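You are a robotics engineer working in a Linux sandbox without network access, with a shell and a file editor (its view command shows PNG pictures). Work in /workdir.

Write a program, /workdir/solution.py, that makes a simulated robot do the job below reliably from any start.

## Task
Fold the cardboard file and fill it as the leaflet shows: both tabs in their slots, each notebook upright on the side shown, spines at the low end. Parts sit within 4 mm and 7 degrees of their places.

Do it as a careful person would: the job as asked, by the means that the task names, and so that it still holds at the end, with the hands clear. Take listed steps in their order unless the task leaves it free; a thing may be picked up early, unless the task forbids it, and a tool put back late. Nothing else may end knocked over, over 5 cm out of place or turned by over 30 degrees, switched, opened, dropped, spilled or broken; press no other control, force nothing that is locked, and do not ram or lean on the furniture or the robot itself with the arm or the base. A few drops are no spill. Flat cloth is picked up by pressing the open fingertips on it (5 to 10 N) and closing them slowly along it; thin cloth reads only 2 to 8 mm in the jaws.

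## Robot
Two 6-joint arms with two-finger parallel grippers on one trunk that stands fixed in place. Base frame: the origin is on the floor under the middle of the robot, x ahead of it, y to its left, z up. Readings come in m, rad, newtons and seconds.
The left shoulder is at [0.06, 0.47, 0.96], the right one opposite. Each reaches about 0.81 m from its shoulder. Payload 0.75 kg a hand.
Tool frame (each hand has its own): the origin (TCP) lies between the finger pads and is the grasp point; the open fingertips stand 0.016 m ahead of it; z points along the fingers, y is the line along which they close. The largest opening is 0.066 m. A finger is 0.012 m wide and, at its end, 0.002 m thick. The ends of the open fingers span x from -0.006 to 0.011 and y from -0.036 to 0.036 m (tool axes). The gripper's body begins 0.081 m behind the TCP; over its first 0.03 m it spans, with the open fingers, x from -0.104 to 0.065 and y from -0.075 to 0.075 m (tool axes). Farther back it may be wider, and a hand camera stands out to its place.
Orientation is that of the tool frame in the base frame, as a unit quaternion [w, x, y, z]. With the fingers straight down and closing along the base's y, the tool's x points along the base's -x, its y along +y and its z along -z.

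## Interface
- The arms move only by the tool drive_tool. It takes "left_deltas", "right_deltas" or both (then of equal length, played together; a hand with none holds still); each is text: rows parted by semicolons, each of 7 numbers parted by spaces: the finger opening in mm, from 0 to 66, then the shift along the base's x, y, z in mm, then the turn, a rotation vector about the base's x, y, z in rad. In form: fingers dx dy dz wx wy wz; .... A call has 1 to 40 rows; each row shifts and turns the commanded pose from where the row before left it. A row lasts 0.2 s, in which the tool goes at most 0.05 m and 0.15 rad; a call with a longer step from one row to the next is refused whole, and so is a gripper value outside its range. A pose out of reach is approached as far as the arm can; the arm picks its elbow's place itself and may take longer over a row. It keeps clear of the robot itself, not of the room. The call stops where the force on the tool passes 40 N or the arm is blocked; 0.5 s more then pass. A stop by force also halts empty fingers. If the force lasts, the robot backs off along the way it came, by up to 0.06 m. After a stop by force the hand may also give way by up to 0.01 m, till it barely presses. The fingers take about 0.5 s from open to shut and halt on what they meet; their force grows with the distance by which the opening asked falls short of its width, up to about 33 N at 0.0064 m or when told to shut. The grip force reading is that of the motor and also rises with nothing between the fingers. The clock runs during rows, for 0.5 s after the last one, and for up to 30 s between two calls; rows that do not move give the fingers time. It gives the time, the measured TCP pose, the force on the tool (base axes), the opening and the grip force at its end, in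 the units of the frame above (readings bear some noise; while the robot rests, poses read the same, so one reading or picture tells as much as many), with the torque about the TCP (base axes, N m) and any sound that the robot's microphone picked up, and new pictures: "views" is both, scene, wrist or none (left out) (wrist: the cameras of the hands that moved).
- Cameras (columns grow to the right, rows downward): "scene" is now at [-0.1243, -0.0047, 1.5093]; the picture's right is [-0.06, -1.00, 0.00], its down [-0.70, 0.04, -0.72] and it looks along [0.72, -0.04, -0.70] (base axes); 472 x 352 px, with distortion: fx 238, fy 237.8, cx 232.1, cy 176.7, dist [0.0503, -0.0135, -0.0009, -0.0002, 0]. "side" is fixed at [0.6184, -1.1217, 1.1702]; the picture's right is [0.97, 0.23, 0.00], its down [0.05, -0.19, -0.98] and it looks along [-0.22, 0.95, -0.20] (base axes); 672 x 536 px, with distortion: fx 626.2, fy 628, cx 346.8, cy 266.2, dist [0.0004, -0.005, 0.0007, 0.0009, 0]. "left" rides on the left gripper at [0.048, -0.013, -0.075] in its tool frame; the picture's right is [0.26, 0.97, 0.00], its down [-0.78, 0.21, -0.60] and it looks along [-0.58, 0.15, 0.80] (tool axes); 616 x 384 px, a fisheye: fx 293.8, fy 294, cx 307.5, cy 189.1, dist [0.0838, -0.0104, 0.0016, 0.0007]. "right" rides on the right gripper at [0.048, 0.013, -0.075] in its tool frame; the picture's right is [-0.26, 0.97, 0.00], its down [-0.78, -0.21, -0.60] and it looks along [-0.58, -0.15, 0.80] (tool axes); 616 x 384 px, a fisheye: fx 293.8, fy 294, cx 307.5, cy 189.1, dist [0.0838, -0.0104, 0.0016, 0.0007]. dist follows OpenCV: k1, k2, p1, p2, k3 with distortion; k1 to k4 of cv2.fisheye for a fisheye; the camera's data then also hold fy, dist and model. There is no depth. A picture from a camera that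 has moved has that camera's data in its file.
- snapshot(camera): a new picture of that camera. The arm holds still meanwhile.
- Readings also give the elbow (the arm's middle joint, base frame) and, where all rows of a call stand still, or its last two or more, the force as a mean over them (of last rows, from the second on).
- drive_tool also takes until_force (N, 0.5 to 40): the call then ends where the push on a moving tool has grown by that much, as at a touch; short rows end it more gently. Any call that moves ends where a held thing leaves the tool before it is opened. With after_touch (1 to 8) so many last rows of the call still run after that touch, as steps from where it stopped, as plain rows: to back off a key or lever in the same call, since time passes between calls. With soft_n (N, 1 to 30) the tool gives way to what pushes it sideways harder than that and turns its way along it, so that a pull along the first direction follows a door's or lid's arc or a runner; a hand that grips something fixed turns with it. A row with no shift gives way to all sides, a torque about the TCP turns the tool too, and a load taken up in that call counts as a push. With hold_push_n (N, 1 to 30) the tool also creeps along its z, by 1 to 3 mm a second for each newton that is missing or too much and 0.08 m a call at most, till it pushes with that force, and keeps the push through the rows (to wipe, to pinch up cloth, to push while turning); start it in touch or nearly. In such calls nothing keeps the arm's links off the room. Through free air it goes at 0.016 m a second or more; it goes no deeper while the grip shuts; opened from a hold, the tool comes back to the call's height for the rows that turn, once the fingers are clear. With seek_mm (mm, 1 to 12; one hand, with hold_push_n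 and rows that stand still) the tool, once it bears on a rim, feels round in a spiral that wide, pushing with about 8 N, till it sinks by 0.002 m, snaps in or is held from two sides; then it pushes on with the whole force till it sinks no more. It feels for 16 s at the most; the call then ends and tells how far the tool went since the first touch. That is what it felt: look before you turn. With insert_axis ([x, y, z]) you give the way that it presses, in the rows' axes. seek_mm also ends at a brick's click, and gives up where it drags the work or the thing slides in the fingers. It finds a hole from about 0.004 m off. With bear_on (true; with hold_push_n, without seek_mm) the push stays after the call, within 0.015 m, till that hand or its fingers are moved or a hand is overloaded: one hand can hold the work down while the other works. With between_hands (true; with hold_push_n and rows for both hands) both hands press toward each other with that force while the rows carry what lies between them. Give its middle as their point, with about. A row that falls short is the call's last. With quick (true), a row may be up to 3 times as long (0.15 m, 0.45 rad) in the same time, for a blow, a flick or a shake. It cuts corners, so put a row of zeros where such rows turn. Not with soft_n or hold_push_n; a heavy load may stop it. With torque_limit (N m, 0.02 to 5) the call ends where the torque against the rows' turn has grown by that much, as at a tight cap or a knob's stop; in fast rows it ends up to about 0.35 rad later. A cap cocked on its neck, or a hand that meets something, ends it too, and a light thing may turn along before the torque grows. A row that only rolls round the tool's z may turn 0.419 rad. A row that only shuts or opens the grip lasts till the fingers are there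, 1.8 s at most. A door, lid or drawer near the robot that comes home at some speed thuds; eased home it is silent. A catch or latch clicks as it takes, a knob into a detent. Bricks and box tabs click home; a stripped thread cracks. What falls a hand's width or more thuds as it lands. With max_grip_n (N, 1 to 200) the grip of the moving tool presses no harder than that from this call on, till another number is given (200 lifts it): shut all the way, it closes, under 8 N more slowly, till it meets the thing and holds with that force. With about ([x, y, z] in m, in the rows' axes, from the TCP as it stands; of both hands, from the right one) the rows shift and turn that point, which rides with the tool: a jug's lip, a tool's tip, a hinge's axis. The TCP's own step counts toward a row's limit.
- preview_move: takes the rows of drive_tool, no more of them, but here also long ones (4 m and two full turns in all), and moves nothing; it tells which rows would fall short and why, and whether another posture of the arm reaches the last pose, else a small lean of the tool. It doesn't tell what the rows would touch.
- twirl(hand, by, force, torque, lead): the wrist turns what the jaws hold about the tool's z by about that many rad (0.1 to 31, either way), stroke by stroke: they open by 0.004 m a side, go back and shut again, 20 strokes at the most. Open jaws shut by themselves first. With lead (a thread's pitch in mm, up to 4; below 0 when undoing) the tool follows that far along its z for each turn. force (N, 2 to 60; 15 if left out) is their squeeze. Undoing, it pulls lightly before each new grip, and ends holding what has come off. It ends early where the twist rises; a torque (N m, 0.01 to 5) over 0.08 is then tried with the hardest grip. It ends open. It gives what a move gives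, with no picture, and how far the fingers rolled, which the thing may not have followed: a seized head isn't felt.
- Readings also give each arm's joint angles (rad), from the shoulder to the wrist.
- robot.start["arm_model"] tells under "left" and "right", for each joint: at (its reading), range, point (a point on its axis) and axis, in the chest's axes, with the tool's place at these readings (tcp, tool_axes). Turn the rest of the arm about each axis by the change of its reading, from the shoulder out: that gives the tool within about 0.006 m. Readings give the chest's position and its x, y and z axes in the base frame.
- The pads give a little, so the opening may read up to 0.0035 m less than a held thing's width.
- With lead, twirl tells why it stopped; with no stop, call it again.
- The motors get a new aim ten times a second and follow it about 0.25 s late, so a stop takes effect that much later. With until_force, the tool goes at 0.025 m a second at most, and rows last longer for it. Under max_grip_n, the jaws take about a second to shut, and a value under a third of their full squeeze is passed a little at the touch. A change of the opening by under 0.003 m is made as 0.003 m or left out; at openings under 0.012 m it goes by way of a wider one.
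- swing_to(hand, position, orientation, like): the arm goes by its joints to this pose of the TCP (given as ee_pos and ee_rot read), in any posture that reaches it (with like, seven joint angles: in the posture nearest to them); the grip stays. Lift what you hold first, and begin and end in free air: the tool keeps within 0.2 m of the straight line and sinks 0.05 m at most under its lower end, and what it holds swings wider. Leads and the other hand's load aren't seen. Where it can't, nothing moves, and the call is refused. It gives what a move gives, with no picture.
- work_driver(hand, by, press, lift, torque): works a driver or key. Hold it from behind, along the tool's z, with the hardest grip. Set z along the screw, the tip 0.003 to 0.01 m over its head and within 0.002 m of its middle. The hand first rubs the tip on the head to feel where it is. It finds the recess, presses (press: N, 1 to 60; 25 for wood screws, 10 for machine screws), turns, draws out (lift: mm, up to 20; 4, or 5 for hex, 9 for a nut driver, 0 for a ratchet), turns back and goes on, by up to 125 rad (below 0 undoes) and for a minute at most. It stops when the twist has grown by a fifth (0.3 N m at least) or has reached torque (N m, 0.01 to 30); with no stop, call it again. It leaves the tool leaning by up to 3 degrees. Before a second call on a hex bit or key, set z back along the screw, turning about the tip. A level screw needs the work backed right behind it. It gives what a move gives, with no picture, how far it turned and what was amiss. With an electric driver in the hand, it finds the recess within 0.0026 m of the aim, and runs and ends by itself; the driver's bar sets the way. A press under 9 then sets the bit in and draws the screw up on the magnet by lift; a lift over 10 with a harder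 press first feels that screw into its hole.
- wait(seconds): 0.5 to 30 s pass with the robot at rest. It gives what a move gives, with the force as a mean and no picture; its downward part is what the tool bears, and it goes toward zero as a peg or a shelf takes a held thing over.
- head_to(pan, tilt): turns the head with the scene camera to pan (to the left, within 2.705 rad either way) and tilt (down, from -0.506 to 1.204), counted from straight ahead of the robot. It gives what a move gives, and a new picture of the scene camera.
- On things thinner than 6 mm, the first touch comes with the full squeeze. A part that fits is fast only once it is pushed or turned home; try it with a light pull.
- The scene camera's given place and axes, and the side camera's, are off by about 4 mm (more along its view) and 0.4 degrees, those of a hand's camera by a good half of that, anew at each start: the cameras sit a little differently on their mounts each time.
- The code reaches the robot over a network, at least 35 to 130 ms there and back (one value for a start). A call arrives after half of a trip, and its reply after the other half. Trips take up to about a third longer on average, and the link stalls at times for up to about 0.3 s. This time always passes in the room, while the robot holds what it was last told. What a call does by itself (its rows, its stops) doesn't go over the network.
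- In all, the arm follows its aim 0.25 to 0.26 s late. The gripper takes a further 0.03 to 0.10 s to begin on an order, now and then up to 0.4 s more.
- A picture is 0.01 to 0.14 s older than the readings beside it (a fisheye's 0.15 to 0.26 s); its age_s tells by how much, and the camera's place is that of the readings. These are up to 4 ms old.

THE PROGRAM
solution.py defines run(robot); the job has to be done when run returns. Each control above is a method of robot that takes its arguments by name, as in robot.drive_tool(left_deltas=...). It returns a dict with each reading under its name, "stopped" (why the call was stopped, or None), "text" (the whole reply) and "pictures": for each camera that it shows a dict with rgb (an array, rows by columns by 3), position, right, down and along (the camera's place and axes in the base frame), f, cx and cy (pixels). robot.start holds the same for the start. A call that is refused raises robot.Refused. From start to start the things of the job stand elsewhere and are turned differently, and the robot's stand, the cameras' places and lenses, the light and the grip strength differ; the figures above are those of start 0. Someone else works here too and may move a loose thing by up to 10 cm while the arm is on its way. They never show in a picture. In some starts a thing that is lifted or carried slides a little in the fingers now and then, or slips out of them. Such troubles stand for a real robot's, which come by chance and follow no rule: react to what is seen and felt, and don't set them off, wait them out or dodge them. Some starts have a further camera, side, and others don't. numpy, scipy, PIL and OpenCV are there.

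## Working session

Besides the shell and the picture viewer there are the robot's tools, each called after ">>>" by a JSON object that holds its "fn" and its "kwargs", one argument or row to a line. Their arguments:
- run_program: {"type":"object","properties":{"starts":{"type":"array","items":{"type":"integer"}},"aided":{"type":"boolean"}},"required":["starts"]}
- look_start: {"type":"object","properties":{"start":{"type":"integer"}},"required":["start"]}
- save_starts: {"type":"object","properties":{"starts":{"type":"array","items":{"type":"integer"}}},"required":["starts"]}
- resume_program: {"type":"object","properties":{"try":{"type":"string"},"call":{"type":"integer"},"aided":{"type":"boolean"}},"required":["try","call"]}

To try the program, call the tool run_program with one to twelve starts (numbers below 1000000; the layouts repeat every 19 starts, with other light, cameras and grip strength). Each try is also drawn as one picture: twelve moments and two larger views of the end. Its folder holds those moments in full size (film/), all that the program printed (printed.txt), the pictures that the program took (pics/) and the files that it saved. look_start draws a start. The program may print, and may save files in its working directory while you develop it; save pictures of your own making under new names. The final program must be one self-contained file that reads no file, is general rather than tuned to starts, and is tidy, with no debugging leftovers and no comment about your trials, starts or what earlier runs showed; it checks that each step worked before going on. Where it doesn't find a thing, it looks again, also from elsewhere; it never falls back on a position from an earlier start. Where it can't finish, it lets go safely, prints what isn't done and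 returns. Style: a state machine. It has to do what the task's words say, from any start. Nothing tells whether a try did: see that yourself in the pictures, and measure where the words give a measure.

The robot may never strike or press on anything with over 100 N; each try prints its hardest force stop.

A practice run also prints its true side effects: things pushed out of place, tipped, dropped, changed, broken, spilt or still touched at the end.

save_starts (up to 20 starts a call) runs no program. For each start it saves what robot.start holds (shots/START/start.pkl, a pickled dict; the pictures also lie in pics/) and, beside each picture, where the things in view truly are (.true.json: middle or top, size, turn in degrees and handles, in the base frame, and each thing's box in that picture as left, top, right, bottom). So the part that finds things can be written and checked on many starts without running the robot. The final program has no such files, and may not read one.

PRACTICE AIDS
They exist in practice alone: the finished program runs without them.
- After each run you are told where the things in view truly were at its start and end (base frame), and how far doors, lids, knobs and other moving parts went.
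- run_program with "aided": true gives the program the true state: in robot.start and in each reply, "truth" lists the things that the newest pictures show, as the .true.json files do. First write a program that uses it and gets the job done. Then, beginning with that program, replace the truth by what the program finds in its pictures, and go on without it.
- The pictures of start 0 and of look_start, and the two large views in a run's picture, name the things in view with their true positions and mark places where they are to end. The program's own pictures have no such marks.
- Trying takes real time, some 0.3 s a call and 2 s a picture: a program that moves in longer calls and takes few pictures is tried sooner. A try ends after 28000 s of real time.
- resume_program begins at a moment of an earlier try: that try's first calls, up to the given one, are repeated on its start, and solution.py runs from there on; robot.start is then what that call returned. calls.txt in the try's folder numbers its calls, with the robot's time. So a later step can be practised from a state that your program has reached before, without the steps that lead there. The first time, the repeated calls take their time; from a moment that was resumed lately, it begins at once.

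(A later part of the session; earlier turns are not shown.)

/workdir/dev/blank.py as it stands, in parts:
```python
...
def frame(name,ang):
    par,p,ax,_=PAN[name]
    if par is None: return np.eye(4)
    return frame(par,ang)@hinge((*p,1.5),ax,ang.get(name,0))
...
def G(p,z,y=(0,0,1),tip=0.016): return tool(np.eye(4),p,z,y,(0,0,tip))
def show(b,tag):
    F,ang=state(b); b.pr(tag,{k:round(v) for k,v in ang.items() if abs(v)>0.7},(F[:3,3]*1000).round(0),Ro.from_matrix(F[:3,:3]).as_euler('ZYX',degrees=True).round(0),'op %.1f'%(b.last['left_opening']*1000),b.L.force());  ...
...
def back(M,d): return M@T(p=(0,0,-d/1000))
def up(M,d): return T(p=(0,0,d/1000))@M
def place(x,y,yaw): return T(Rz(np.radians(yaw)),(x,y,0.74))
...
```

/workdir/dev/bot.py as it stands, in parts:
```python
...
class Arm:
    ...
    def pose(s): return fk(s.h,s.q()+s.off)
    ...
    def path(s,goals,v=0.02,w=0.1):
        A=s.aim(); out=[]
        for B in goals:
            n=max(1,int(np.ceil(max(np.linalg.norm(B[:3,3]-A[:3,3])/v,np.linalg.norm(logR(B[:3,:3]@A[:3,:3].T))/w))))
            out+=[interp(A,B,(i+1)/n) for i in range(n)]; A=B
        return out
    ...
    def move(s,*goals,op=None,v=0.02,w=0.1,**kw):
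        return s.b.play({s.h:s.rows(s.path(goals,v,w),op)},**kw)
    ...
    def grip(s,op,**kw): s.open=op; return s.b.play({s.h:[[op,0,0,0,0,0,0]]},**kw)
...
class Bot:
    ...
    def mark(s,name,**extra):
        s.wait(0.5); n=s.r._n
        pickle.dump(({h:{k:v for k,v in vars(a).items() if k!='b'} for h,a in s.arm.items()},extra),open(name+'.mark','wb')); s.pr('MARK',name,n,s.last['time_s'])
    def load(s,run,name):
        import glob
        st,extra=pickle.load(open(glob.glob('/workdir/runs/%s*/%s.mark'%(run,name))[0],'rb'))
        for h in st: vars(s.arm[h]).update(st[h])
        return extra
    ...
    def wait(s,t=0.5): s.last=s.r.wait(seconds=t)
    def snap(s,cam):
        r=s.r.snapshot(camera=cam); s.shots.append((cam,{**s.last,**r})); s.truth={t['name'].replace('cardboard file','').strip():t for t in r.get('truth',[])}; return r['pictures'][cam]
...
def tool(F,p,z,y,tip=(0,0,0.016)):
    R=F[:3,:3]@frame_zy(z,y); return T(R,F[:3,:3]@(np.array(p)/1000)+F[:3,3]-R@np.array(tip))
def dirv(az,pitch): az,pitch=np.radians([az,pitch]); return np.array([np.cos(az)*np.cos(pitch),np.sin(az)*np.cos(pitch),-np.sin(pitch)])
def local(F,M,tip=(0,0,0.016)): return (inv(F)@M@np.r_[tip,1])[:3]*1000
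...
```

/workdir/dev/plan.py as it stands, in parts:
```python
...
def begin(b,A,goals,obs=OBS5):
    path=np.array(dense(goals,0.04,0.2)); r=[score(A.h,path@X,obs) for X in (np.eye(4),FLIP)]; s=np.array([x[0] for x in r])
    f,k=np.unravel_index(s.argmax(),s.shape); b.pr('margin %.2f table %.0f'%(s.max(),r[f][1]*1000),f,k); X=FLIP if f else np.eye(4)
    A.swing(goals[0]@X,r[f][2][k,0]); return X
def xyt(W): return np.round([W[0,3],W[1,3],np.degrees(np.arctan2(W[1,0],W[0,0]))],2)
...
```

```bash
cd /workdir; dev/o; python3 dev/show.py . side 6 0.85 140 260 420 460 -18:
```

```text
/workdir/runs/026_start5
begin {'fsle': 75, 'fs': 52, 'low': 13, 'ssle': 75, 'lwt': 3, 'liw': 7, 'ss': 48} [396. 245. 740.] [-91.  -0.   0.] op 23.8 [-0.5 -1.4 -4.7]
margin 0.29 table 18 1 1
grip {'fsle': 75, 'fs': 51, 'low': 48, 'ssle': 75, 'lwt': 3, 'liw': 7, 'ss': 48} [395. 240. 740.] [-93.  -0.  -0.] op 2.0 [ 3.5  0.8 -6.3]
fold 135 {'fsle': 140, 'fs': 22, 'low': 131, 'ssle': 147, 'lwt': 3, 'liw': 7, 'ss': 29, 'tow': 1} [408. 254. 743.] [-90.   0.   4.] op 2.7 [-1.3  5.7  5.7]
free low {'fsle': 82, 'fs': 37, 'low': 73, 'ssle': 81, 'lwt': 3, 'liw': 7, 'ss': 38} [403. 265. 740.] [-90.  -0.   0.] op 23.8 [ 0.3  0.7 -1.7]
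MARK wall 16 304.4
margin 0.29 table 32 1 0
grip {'fsle': 82, 'fs': 37, 'low': 71, 'ssle': 81, 'lwt': 4, 'liw': 7, 'ss': 38} [403. 265. 740.] [-90.  -0.   0.] op 1.7 [3.1 0.5 6.5]
curled {'fsle': 88, 'fs': 37, 'low': 89, 'ssle': 88, 'lwt': 21, 'liw': 52, 'ss': 38} [404. 267. 740.] [-90.   0.   0.] op 1.7 [-4.7  4.6  4.5]
MARK curled 23 314.5
rolled {'fsle': 96, 'fs': 37, 'low': 96, 'ssle': 96, 'lwt': 21, 'liw': 55, 'ss': 38} [405. 267. 740.] [-90.   0.   0.] op 29.9 [ 5.4 -5.  -1.2]
push 85 {'fsle': 96, 'fs': 37, 'low': 95, 'ssle': 96, 'lwt': 21, 'liw': 87, 'ss': 38} [405. 267. 740.] [-90.  -0.   0.] op 29.9 [ 1.  -1.4  3.3]
push 105 {'fsle': 98, 'fs': 37, 'low': 97, 'ssle': 98, 'lwt': 21, 'liw': 111, 'ss': 38} [404. 267. 740.] [-90.  -0.   0.] op 29.9 [ 1.  -2.7  3.1]
push 122 {'fsle': 87, 'fs': 37, 'low': 88, 'ssle': 87, 'lwt': 19, 'liw': 130, 'ss': 38} [405. 267. 740.] [-90.  -0.   0.] op 29.9 [ 2.  -3.   2.2]
free {'fsle': 82, 'fs': 37, 'low': 74, 'ssle': 81, 'lwt': 9, 'liw': 73, 'ss': 38} [405. 271. 740.] [-90.  -0.   0.] op 29.9 [-0.7  0.  -3.7]
MARK free 38 329.0
margin 0.67 table 92 1 0
pinch -58 {'fsle': 82, 'fs': 37, 'low': 74, 'ssle': 81, 'lwt': 9, 'liw': 73, 'ss': 38} [405. 271. 740.] [-90.  -0.   0.] op 63.9 [ 1.8 -1.2  3. ]
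pinch -56 {'fsle': 82, 'fs': 37, 'low': 74, 'ssle': 81, 'lwt': 9, 'liw': 73, 'ss': 38} [405. 271. 740.] [-90.  -0.   0.] op 59.8 [ 1.7 -0.9  3. ]
pinch -62 {'fsle': 82, 'fs': 37, 'low': 74, 'ssle': 81, 'lwt': 6, 'liw': 68, 'ss': 38} [406. 268. 740.] [-90.  -0.   0.] op 45.9 [ 1.8 -0.4  2.4]
  TEXT ['stopped in row 2 (left hand): the held thing left the tool; the commanded pose is now the measured one']
pinch -75 {'fsle': 82, 'fs': 37, 'low': 36, 'ssle': 81, 'lwt': 10, 'liw': 73, 'ss': 38} [406. 225. 740.] [-90.  -0.   0.] op 26.2 [ 0.  -0.8  0.3]
pinch -85 {'fsle': 82, 'fs': 37, 'low': 33, 'ssle': 81, 'lwt': 47, 'liw': 36, 'ss': 38} [406. 224. 740.] [-91.  -0.   0.] op 19.0 [ 0.2 -1.4  8.6]
shut {'fsle': 82, 'fs': 37, 'low': 33, 'ssle': 81, 'lwt': 47, 'liw': 36, 'ss': 38} [406. 225. 740.] [-91.  -0.   0.] op 19.0 [ 0.2 -1.2 11.6]
MARK shut 53 340.4
open {'fsle': 82, 'fs': 37, 'low': 41, 'ssle': 81, 'lwt': 22, 'liw': 57, 'ss': 38} [406. 225. 740.] [-91.   0.   0.] op 39.8 [ 1.9 -2.1  3.2]
free {'fsle': 82, 'fs': 37, 'low': 53, 'ssle': 81, 'lwt': 18, 'liw': 56, 'ss': 38} [406. 229. 740.] [-91.   0.   0.] op 39.8 [-1.4  0.9 -3.9]
MARK free2 60 344.3
```

View /workdir/dev/a.png

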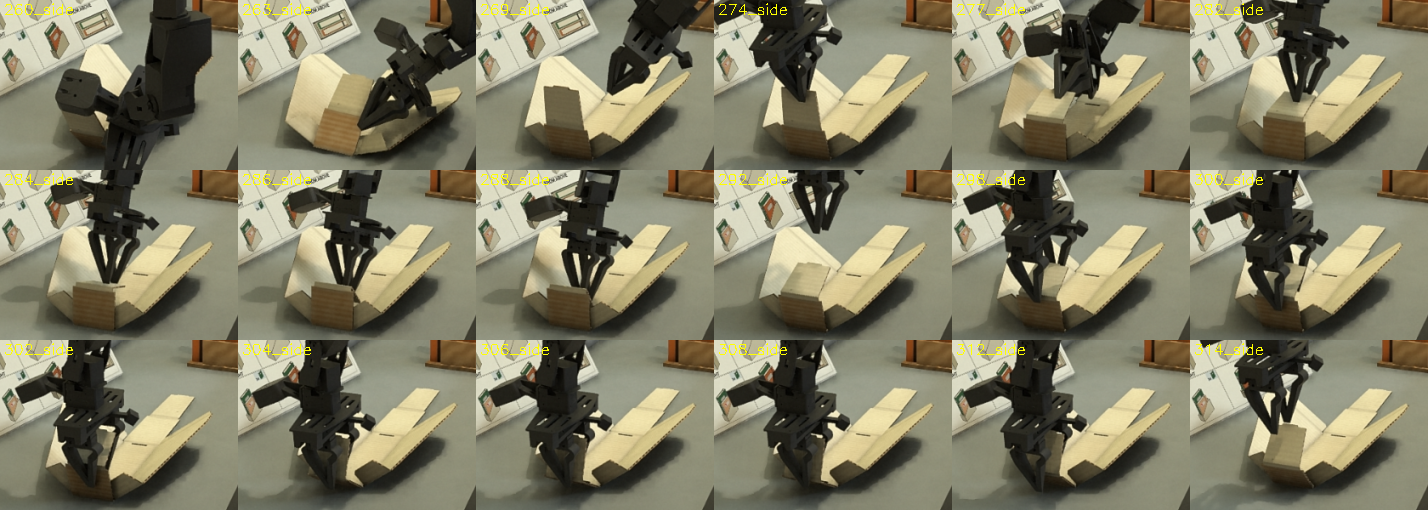

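```bash
cd /workdir; grep wait runs/026*/calls.txt | tail -3; cat > solution.py <<'EOF'
import sys; sys.path.insert(0,'/workdir/dev')
from plan import *
def run(robot):
    b=Bot(robot,OFF5); L,R=b.L,b.R
    b.load('026','free'); F,a=show(b,'begin')
    def jaws(xo,xi,z): return tool(F,((xo+xi)/2,0,z),(0,0,-1),(1,0,0))
    X=begin(b,L,[jaws(-112,-50,130),jaws(-112,-50,20)])
    L.move(jaws(-130,-76,100)@X,op=54)
    for xo,xi,z in ((-125,-74,75),(-115,-66,60),(-106,-62,47),(-102,-66,35),(-101,-74,26),(-99,-84,20)):
        L.move(jaws(xo,xi,z)@X,op=xi-xo,v=0.006); show(b,'pinch %d'%z)
    L.grip(0); F,a=show(b,'shut'); b.mark('shut'); b.snap('left')
    L.grip(40); show(b,'open'); L.move(up(L.aim(),90)); show(b,'free'); b.snap('left'); b.mark('free2')
EOF
```

```text
250 329.0 s wait
265 340.4 s wait
272 344.3 s wait
```

>>> {"fn": "resume_program", "kwargs": {
  "try": "026_start5",
  "call": 250,
  "aided": true
}}

```text
start 5: the program ran to its end; ended at 345 s after 25 calls; force stops 0; side effects: mf low end is still touched; mf low inner is still touched; picture: runs/027_start5/film.png
truly, at the start (base frame, m): cardboard file middle [0.419, 0.108, 0.741], turned -96.0 degrees; orange notebook middle [0.377, -0.295, 0.842], turned -5.0 degrees; green notebook middle [0.371, -0.367, 0.855], turned -5.0 degrees; cardboard file first side middle [0.337, 0.104, 0.741], turned to -0.0 degrees (shut 90.0, open 0.0); cardboard file first side tall ear middle [0.319, 0.01, 0.741], turned to 0.0 degrees (shut 90.0, open 0.0); cardboard file tall outer wall middle [0.403, -0.049, 0.741], turned to 0.0 degrees (shut 90.0, open 0.0); notebook rack middle [0.374, -0.331, 0.775], turned -95.0 degrees; cardboard file second side middle [0.499, 0.088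, 0.741], turned to -0.0 degrees (shut 90.0, open 0.0); cardboard file first side low ear middle [0.372, 0.22, 0.741], turned to 0.0 degrees (shut 90.0, open 0.0); cardboard file second side tall ear middle [0.498, -0.008, 0.741], turned to 0.0 degrees (shut 90.0, open 0.0); cardboard file tall wall top middle [0.397, -0.113, 0.741], turned to -0.0 degrees (shut 90.0, open 0.0); cardboard file low outer wall middle [0.432, 0.234, 0.741], turned to 0.0 degrees (shut 90.0, open 0.0); cardboard file tall inner wall middle [0.391, -0.175, 0.741], turned to -0.0 degrees (shut 90.0, open 0.0); cardboard file second side low ear middle [0.488, 0.209, 0.741], turned to 0.0 degrees (shut 90.0, open 0.0); cardboard file low wall top middle [0.435, 0.266, 0.741], turned to -0.0 degrees (shut 90.0, open 0.0); cardboard file low inner wall middle [0.438, 0.297, 0.741], turned to -0.0 degrees (shut 90.0, open 0.0)
truly, at the end (base frame, m): cardboard file middle [0.408, 0.284, 0.802], turned -90.0 degrees; orange notebook middle [0.377, -0.297, 0.842], turned -5.0 degrees; green notebook middle [0.37, -0.369, 0.855], turned -5.0 degrees; cardboard file low inner wall middle [0.408, 0.366, 0.87], turned to 130.8 degrees (shut 90.0, open 0.0); cardboard file low outer wall middle [0.408, 0.382, 0.855], turned to 67.5 degrees (shut 90.0, open 0.0); cardboard file low wall top middle [0.408, 0.385, 0.887], turned to 13.6 degrees (shut 90.0, open 0.0); cardboard file first side low ear middle [0.363, 0.37, 0.852], turned to 81.6 degrees (shut 90.0, open 0.0); cardboard file second side low ear middle [0.453, 0.37, 0.852], turned to 80.9 degrees (shut 90.0, open 0.0); cardboard file first side middle [0.336, 0.265, 0.828], turned to 37.0 degrees (shut 90.0, open 0.0); cardboard file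 second side middle [0.479, 0.265, 0.828], turned to 37.6 degrees (shut 90.0, open 0.0); cardboard file first side tall ear middle [0.329, 0.171, 0.809], turned to 0.0 degrees (shut 90.0, open 0.0); cardboard file second side tall ear middle [0.485, 0.17, 0.809], turned to 0.0 degrees (shut 90.0, open 0.0); cardboard file tall outer wall middle [0.407, 0.13, 0.766], turned to 4.1 degrees (shut 90.0, open 0.0); cardboard file tall wall top middle [0.407, 0.067, 0.755], turned to 2.4 degrees (shut 90.0, open 0.0); cardboard file tall inner wall middle [0.407, 0.005, 0.748], turned to 2.2 degrees (shut 90.0, open 0.0); notebook rack middle [0.374, -0.333, 0.775], turned -95.0 degrees
truly, parts that move: cardboard file first side turns from 90 (shut) to 0 (open) degrees: -0 at the start, -0 to 51.6 on the way, 37 at the end; cardboard file first side tall ear turns from 90 (shut) to 0 (open) degrees: 0 at the start, 0 to 0 on the way, 0 at the end; cardboard file tall outer wall turns from 90 (shut) to 0 (open) degrees: 0 at the start, 0 to 4.1 on the way, 4.1 at the end; cardboard file second side turns from 90 (shut) to 0 (open) degrees: -0 at the start, -0 to 48.4 on the way, 37.6 at the end; cardboard file first side low ear turns from 90 (shut) to 0 (open) degrees: 0 at the start, 0 to 141.8 on the way, 81.6 at the end; cardboard file second side tall ear turns from 90 (shut) to 0 (open) degrees: 0 at the start, 0 to 0 on the way, 0 at the end; cardboard file tall wall top turns from 90 (shut) to 0 (open) degrees: -0 at the start, -0 to 2.4 on the way, 2.4 at the end; cardboard file low outer wall turns from 90 (shut) to 0 (open) degrees: 0 at the start, 0 to 132.8 on the way, 67.5 at the end
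```

```bash
cd /workdir; dev/o; python3 dev/show.py . side 5 1.0 140 260 420 460
```

```text
/workdir/runs/027_start5
begin {'liw': 73, 'lwt': 9, 'low': 74, 'fsle': 82, 'ssle': 81, 'fs': 37, 'ss': 38} [405. 271. 740.] [-90.  -0.   0.] op 29.9 [-0.2 -0.3 -4.1]
margin 0.67 table 92 1 0
pinch 75 {'liw': 87, 'lwt': 10, 'low': 74, 'fsle': 82, 'ssle': 81, 'fs': 37, 'ss': 38} [405. 271. 740.] [-90.  -0.   0.] op 51.0 [1.4 0.  3.3]
pinch 60 {'liw': 101, 'lwt': 12, 'low': 81, 'fsle': 82, 'ssle': 81, 'fs': 37, 'ss': 38} [405. 271. 740.] [-90.   0.   0.] op 47.9 [0.4 0.7 3.5]
pinch 47 {'liw': 112, 'lwt': 14, 'low': 83, 'fsle': 83, 'ssle': 83, 'fs': 37, 'ss': 38} [405. 271. 740.] [-90.  -0.   0.] op 43.9 [-3.1  0.1  3.9]
pinch 35 {'liw': 125, 'lwt': 16, 'low': 86, 'fsle': 85, 'ssle': 85, 'fs': 37, 'ss': 38} [405. 270. 740.] [-90.  -0.   0.] op 36.0 [ 1.6 -0.4  3.3]
pinch 26 {'liw': 140, 'lwt': 16, 'low': 83, 'fsle': 83, 'ssle': 83, 'fs': 37, 'ss': 38} [406. 268. 740.] [-90.  -0.   0.] op 26.9 [ 1.5 -0.9  3.2]
pinch 20 {'liw': 154, 'lwt': 17, 'low': 81, 'fsle': 82, 'ssle': 81, 'fs': 37, 'ss': 38} [406. 267. 740.] [-90.   0.   0.] op 15.0 [ 1.8 -2.2  3.6]
shut {'liw': 152, 'lwt': 23, 'low': 90, 'fsle': 89, 'ssle': 89, 'fs': 37, 'ss': 38} [406. 270. 740.] [-90.  -0.   0.] op 8.8 [ 1.8 -1.8 13.1]
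MARK shut 19 340.6
open {'liw': 141, 'lwt': 15, 'low': 83, 'fsle': 82, 'ssle': 82, 'fs': 37, 'ss': 38} [406. 271. 740.] [-90.  -0.   0.] op 39.8 [ 0.  -0.7  2. ]
free {'liw': 131, 'lwt': 14, 'low': 68, 'fsle': 82, 'ssle': 81, 'fs': 37, 'ss': 38, 'tow': 4, 'twt': 2, 'tiw': 2} [408. 284. 799.] [-90.  14.  -0.] op 39.8 [-1.3 -0.2 -4.7]
MARK free2 26 344.5
```

View /workdir/dev/a.png

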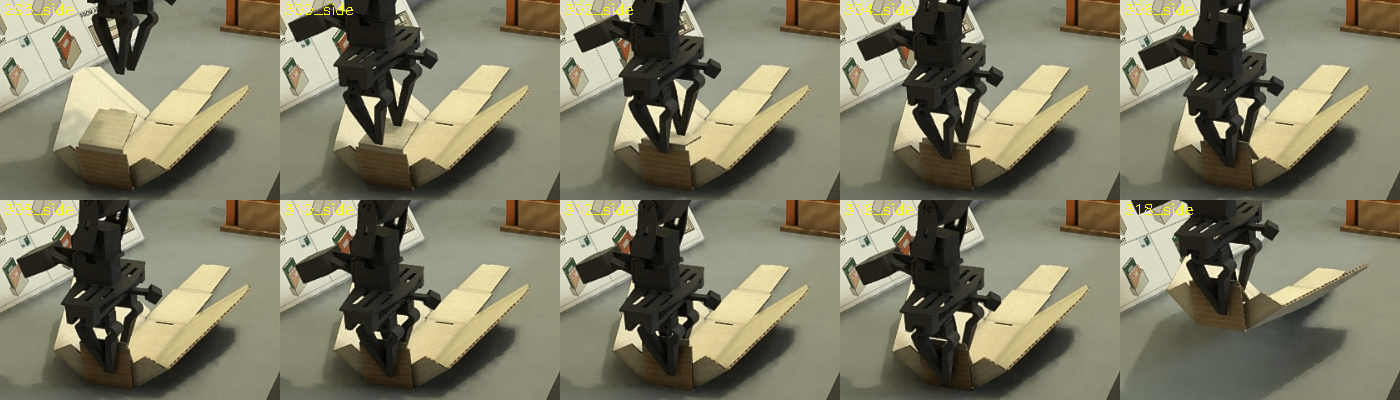

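```bash
cd /workdir; grep wait runs/026*/calls.txt | tail -7; cat > solution.py <<'EOF'
import sys; sys.path.insert(0,'/workdir/dev')
from plan import *
def run(robot):
    b=Bot(robot,OFF5); L,R=b.L,b.R
    b.load('026','wall'); F,a=show(b,'begin')
    g=G((-203,0,1.5),(1,0,0)); P=lambda F,h1,h2,h3:F@frame('liw',dict(low=h1,lwt=h2,liw=h3))@g
    U=P(F,a['low'],a['lwt'],a['liw']); W=F
    X=begin(b,L,[back(U,50),U,P(W,115,30,20)]); g=g@X
    L.move(back(U,30)@X,U@X,op=30); L.grip(0); show(b,'grip')
    for h in ((90,12,15),(105,14,16),(118,16,18),(120,28,18)): L.move(P(W,*h),v=0.01); W_,a=show(b,'curl')
    b.mark('curled',g=g); W=place(*W_[:2,3],xyt(W_)[2])
    sg=np.sign(g[2,1])
    def push(h1,h2,h3,pitch,op,r=-205):
        q=pt(frame('liw',dict(low=h1,lwt=h2,liw=h3)),(r,0,0)); z=dirv(180,pitch); n=np.array([-np.sin(np.radians(pitch)),0,np.cos(np.radians(pitch))])
        return tool(W,q-n*op/2,z,-n*sg)
    h=(a['low'],a['lwt'],a['liw'])
    L.move(push(*h,24,10),op=10); L.move(push(*h,45,26),op=26); L.move(push(*h,65,30),op=30); show(b,'rolled')
    for h in ((105,60,22),(98,90,25),(92,115,30)):
        L.move(push(*h,65,30),v=0.006); show(b,'push')
    b.wait(2); L.move(push(88,90,25,70,30),push(80,55,18,78,30),v=0.01); L.move(up(L.aim(),60)); F,a=show(b,'free'); b.mark('free')
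    def jaws(xo,xi,z): return tool(F,((xo+xi)/2,0,z),(0,0,-1),(1,0,0))
    X=begin(b,L,[jaws(-112,-50,130),jaws(-112,-50,20)])
    L.move(jaws(-130,-76,100)@X,op=54)
    for xo,xi,z in ((-125,-72,72),(-115,-62,55),(-106,-58,42),(-102,-64,30),(-101,-72,22),(-99,-84,18)):
        L.move(jaws(xo,xi,z)@X,op=xi-xo,v=0.006); show(b,'pinch %d'%z)
    L.grip(0); F,a=show(b,'shut'); b.mark('shut'); b.snap('left')
    L.grip(30); show(b,'open'); b.mark('open')
EOF
```

```text
223 297.2 s wait
228 304.4 s wait
235 314.5 s wait
246 324.9 s wait
250 329.0 s wait
265 340.4 s wait
272 344.3 s wait
```

>>> {"fn": "resume_program", "kwargs": {
  "try": "026_start5",
  "call": 228,
  "aided": true
}}

```text
start 5: the program ran to its end; ended at 346 s after 50 calls; force stops 0; side effects: mf low inner is still touched; picture: runs/028_start5/film.png
truly, at the start (base frame, m): cardboard file middle [0.419, 0.108, 0.741], turned -96.0 degrees; orange notebook middle [0.377, -0.295, 0.842], turned -5.0 degrees; green notebook middle [0.371, -0.367, 0.855], turned -5.0 degrees; cardboard file first side middle [0.337, 0.104, 0.741], turned to -0.0 degrees (shut 90.0, open 0.0); cardboard file first side tall ear middle [0.319, 0.01, 0.741], turned to 0.0 degrees (shut 90.0, open 0.0); cardboard file tall outer wall middle [0.403, -0.049, 0.741], turned to 0.0 degrees (shut 90.0, open 0.0); notebook rack middle [0.374, -0.331, 0.775], turned -95.0 degrees; cardboard file second side middle [0.499, 0.088, 0.741], turned to -0.0 degrees (shut 90.0, open 0.0); cardboard file first side low ear middle [0.372, 0.22, 0.741], turned to 0.0 degrees (shut 90.0, open 0.0); cardboard file second side tall ear middle [0.498, -0.008, 0.741], turned to 0.0 degrees (shut 90.0,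 open 0.0); cardboard file tall wall top middle [0.397, -0.113, 0.741], turned to -0.0 degrees (shut 90.0, open 0.0); cardboard file low outer wall middle [0.432, 0.234, 0.741], turned to 0.0 degrees (shut 90.0, open 0.0); cardboard file tall inner wall middle [0.391, -0.175, 0.741], turned to -0.0 degrees (shut 90.0, open 0.0); cardboard file second side low ear middle [0.488, 0.209, 0.741], turned to 0.0 degrees (shut 90.0, open 0.0); cardboard file low wall top middle [0.435, 0.266, 0.741], turned to -0.0 degrees (shut 90.0, open 0.0); cardboard file low inner wall middle [0.438, 0.297, 0.741], turned to -0.0 degrees (shut 90.0, open 0.0)
truly, at the end (base frame, m): cardboard file middle [0.406, 0.272, 0.741], turned -90.0 degrees; orange notebook middle [0.377, -0.297, 0.842], turned -5.0 degrees; green notebook middle [0.37, -0.369, 0.855], turned -5.0 degrees; cardboard file low inner wall middle [0.406, 0.358, 0.77], turned to 18.7 degrees (shut 90.0, open 0.0); cardboard file low outer wall middle [0.406, 0.373, 0.77], turned to 81.2 degrees (shut 90.0, open 0.0); cardboard file low wall top middle [0.406, 0.375, 0.797], turned to 138.5 degrees (shut 90.0, open 0.0); cardboard file first side low ear middle [0.361, 0.367, 0.768], turned to 81.6 degrees (shut 90.0, open 0.0); cardboard file second side low ear middle [0.451, 0.367, 0.768], turned to 81.3 degrees (shut 90.0, open 0.0); cardboard file first side middle [0.334, 0.26, 0.772], turned to 37.1 degrees (shut 90.0, open 0.0); cardboard file second side middle [0.477, 0.26, 0.772], turned to 37.8 degrees (shut 90.0, open 0.0); cardboard file first side tall ear middle [0.328, 0.164, 0.777], turned to 0.0 degrees (shut 90.0, open 0.0); cardboard file second side tall ear middle [0.483, 0.164, 0.777],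 turned to 0.0 degrees (shut 90.0, open 0.0); cardboard file tall outer wall middle [0.406, 0.114, 0.741], turned to -0.0 degrees (shut 90.0, open 0.0); cardboard file tall wall top middle [0.406, 0.05, 0.742], turned to 0.0 degrees (shut 90.0, open 0.0); cardboard file tall inner wall middle [0.405, -0.013, 0.742], turned to -0.0 degrees (shut 90.0, open 0.0); blue cloth middle [0.8, 0.4, 0.761], its own corners [[0.834, 0.499, 0.741], [0.773, 0.404, 0.741], [0.747, 0.272, 0.741], [0.898, 0.445, 0.744]], 24% lying open
truly, parts that move: cardboard file first side turns from 90 (shut) to 0 (open) degrees: -0 at the start, -0 to 51.6 on the way, 37.1 at the end; cardboard file first side tall ear turns from 90 (shut) to 0 (open) degrees: 0 at the start, 0 to 0 on the way, 0 at the end; cardboard file tall outer wall turns from 90 (shut) to 0 (open) degrees: 0 at the start, 0 to 1.2 on the way, -0 at the end; cardboard file second side turns from 90 (shut) to 0 (open) degrees: -0 at the start, -0 to 48.4 on the way, 37.8 at the end; cardboard file first side low ear turns from 90 (shut) to 0 (open) degrees: 0 at the start, 0 to 141.8 on the way, 81.6 at the end; cardboard file second side tall ear turns from 90 (shut) to 0 (open) degrees: 0 at the start, 0 to 0 on the way, 0 at the end; cardboard file tall wall top turns from 90 (shut) to 0 (open) degrees: -0 at the start, -0 to -0 on the way, 0 at the end; cardboard file low outer wall turns from 90 (shut) to 0 (open) degrees: 0 at the start, 0 to 132.8 on the way, 81.2 at the end
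```

```bash
cd /workdir; dev/o; python3 dev/show.py . side 5 1.0 140 260 420 460 -10:
```

```text
/workdir/runs/028_start5
begin {'liw': 7, 'lwt': 3, 'fsle': 82, 'low': 73, 'fs': 37, 'ssle': 81, 'ss': 38} [403. 265. 740.] [-90.  -0.   0.] op 23.8 [ 1.  -0.5 -2.5]
margin 0.18 table 18 1 0
grip {'liw': 7, 'lwt': 4, 'fsle': 82, 'low': 72, 'fs': 37, 'ssle': 81, 'ss': 38} [402. 265. 740.] [-90.  -0.   0.] op 1.7 [2.2 1.2 6.3]
curl {'liw': 17, 'lwt': 11, 'fsle': 87, 'low': 88, 'fs': 37, 'ssle': 87, 'ss': 38} [403. 262. 740.] [-90.  -0.  -0.] op 1.7 [-5.1  4.3  0.5]
curl {'liw': 19, 'lwt': 14, 'fsle': 105, 'low': 102, 'fs': 37, 'ssle': 105, 'ss': 38} [404. 262. 740.] [-90.  -0.   0.] op 1.7 [-5.8  5.1  2. ]
curl {'liw': 20, 'lwt': 18, 'fsle': 124, 'low': 114, 'fs': 37, 'ssle': 124, 'ss': 38} [404. 261. 740.] [-90.   0.   0.] op 1.7 [-5.   6.3  5. ]
curl {'liw': 24, 'lwt': 25, 'fsle': 129, 'low': 117, 'fs': 37, 'ssle': 129, 'ss': 38} [405. 261. 740.] [-90.  -0.   0.] op 1.7 [-6.5  6.7  5.7]
MARK curled 15 316.8
rolled {'liw': 26, 'lwt': 33, 'fsle': 122, 'low': 113, 'fs': 37, 'ssle': 123, 'ss': 38} [407. 256. 740.] [-90.   0.   0.] op 30.3 [ 6.1 -5.3 -1.8]
push {'liw': 28, 'lwt': 53, 'fsle': 114, 'low': 109, 'fs': 37, 'ssle': 115, 'ss': 38} [407. 260. 740.] [-90.  -0.   0.] op 29.9 [ 0.8 -1.4  3.5]
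push {'liw': 25, 'lwt': 90, 'fsle': 108, 'low': 104, 'fs': 37, 'ssle': 108, 'ss': 38} [407. 261. 740.] [-90.  -0.   0.] op 29.9 [ 1.  -1.2  2.8]
push {'liw': 23, 'lwt': 120, 'fsle': 92, 'low': 92, 'fs': 37, 'ssle': 92, 'ss': 38} [406. 267. 740.] [-90.   0.   0.] op 29.9 [ 1.2 -2.7  2.8]
free {'liw': 12, 'lwt': 68, 'fsle': 82, 'low': 74, 'fs': 37, 'ssle': 81, 'ss': 38} [407. 269. 740.] [-90.  -0.   0.] op 29.9 [-0.3  0.3 -4.4]
MARK free 30 332.0
margin 0.68 table 92 1 0
pinch 72 {'liw': 13, 'lwt': 81, 'fsle': 82, 'low': 74, 'fs': 37, 'ssle': 81, 'ss': 38} [407. 269. 740.] [-90.  -0.   0.] op 54.1 [3.2 0.2 3.7]
pinch 55 {'liw': 15, 'lwt': 96, 'fsle': 82, 'low': 81, 'fs': 37, 'ssle': 81, 'ss': 38} [407. 269. 740.] [-90.  -0.   0.] op 54.1 [-2.2  1.7  3.2]
pinch 42 {'liw': 17, 'lwt': 104, 'fsle': 84, 'low': 84, 'fs': 37, 'ssle': 84, 'ss': 38} [407. 271. 740.] [-90.  -0.   0.] op 47.9 [-3.4  0.9  3. ]
pinch 30 {'liw': 19, 'lwt': 119, 'fsle': 87, 'low': 88, 'fs': 37, 'ssle': 87, 'ss': 38} [406. 269. 740.] [-90.  -0.   0.] op 38.1 [ 2.4 -1.7  4. ]
pinch 22 {'liw': 20, 'lwt': 132, 'fsle': 86, 'low': 87, 'fs': 37, 'ssle': 86, 'ss': 38} [406. 270. 740.] [-90.   0.   0.] op 27.9 [ 1.2 -1.4  2.3]
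pinch 18 {'liw': 19, 'lwt': 138, 'fsle': 82, 'low': 82, 'fs': 37, 'ssle': 82, 'ss': 38} [407. 267. 740.] [-90.  -0.   0.] op 23.1 [-1.5 -3.  20.9]
shut {'liw': 18, 'lwt': 139, 'fsle': 82, 'low': 82, 'fs': 37, 'ssle': 82, 'ss': 38} [407. 267. 740.] [-90.  -0.   0.] op 23.1 [-1.5 -4.1 20.5]
MARK shut 47 343.4
open {'liw': 19, 'lwt': 139, 'fsle': 82, 'low': 81, 'fs': 37, 'ssle': 81, 'ss': 38} [406. 271. 740.] [-90.   0.   0.] op 29.9 [ 0.1 -1.2  2.9]
MARK open 51 345.6
```

View /workdir/dev/a.png

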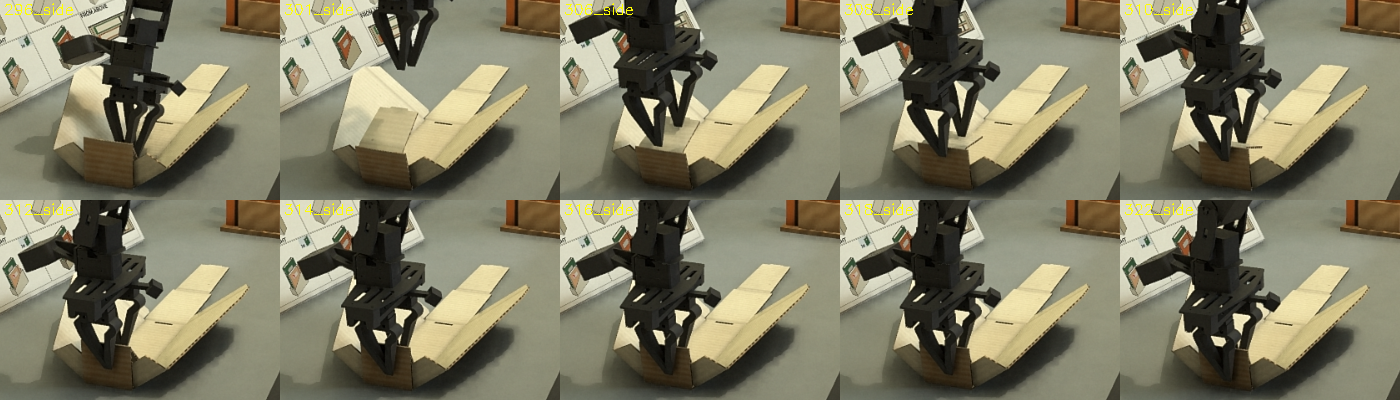

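```bash
cd /workdir; grep wait runs/028*/calls.txt | tail -2; cat > solution.py <<'EOF'
import sys; sys.path.insert(0,'/workdir/dev')
from plan import *
def run(robot):
    b=Bot(robot,OFF5); L,R=b.L,b.R
    b.load('028','open'); F,a=show(b,'begin'); X=FLIP if (F[:3,0]@L.aim()[:3,1])<0 else np.eye(4)
    def jaws(xo,xi,z): return tool(F,((xo+xi)/2,0,z),(0,0,-1),(1,0,0))
    for xo,xi,z in ((-104,-66,17),(-103,-60,9),(-101,-62,6),(-100,-70,6),(-99,-78,6),(-99,-85,6)):
        L.move(jaws(xo,xi,z)@X,op=xi-xo,v=0.004); show(b,'pinch %d'%xi); b.pr(local(F,L.pose()))
    L.grip(0); F,a=show(b,'shut'); b.mark('shut'); b.snap('left')
    L.grip(20); show(b,'open'); L.grip(50); show(b,'open'); b.mark('open')
EOF
```

```text
274 343.4 s wait
278 345.6 s wait
```

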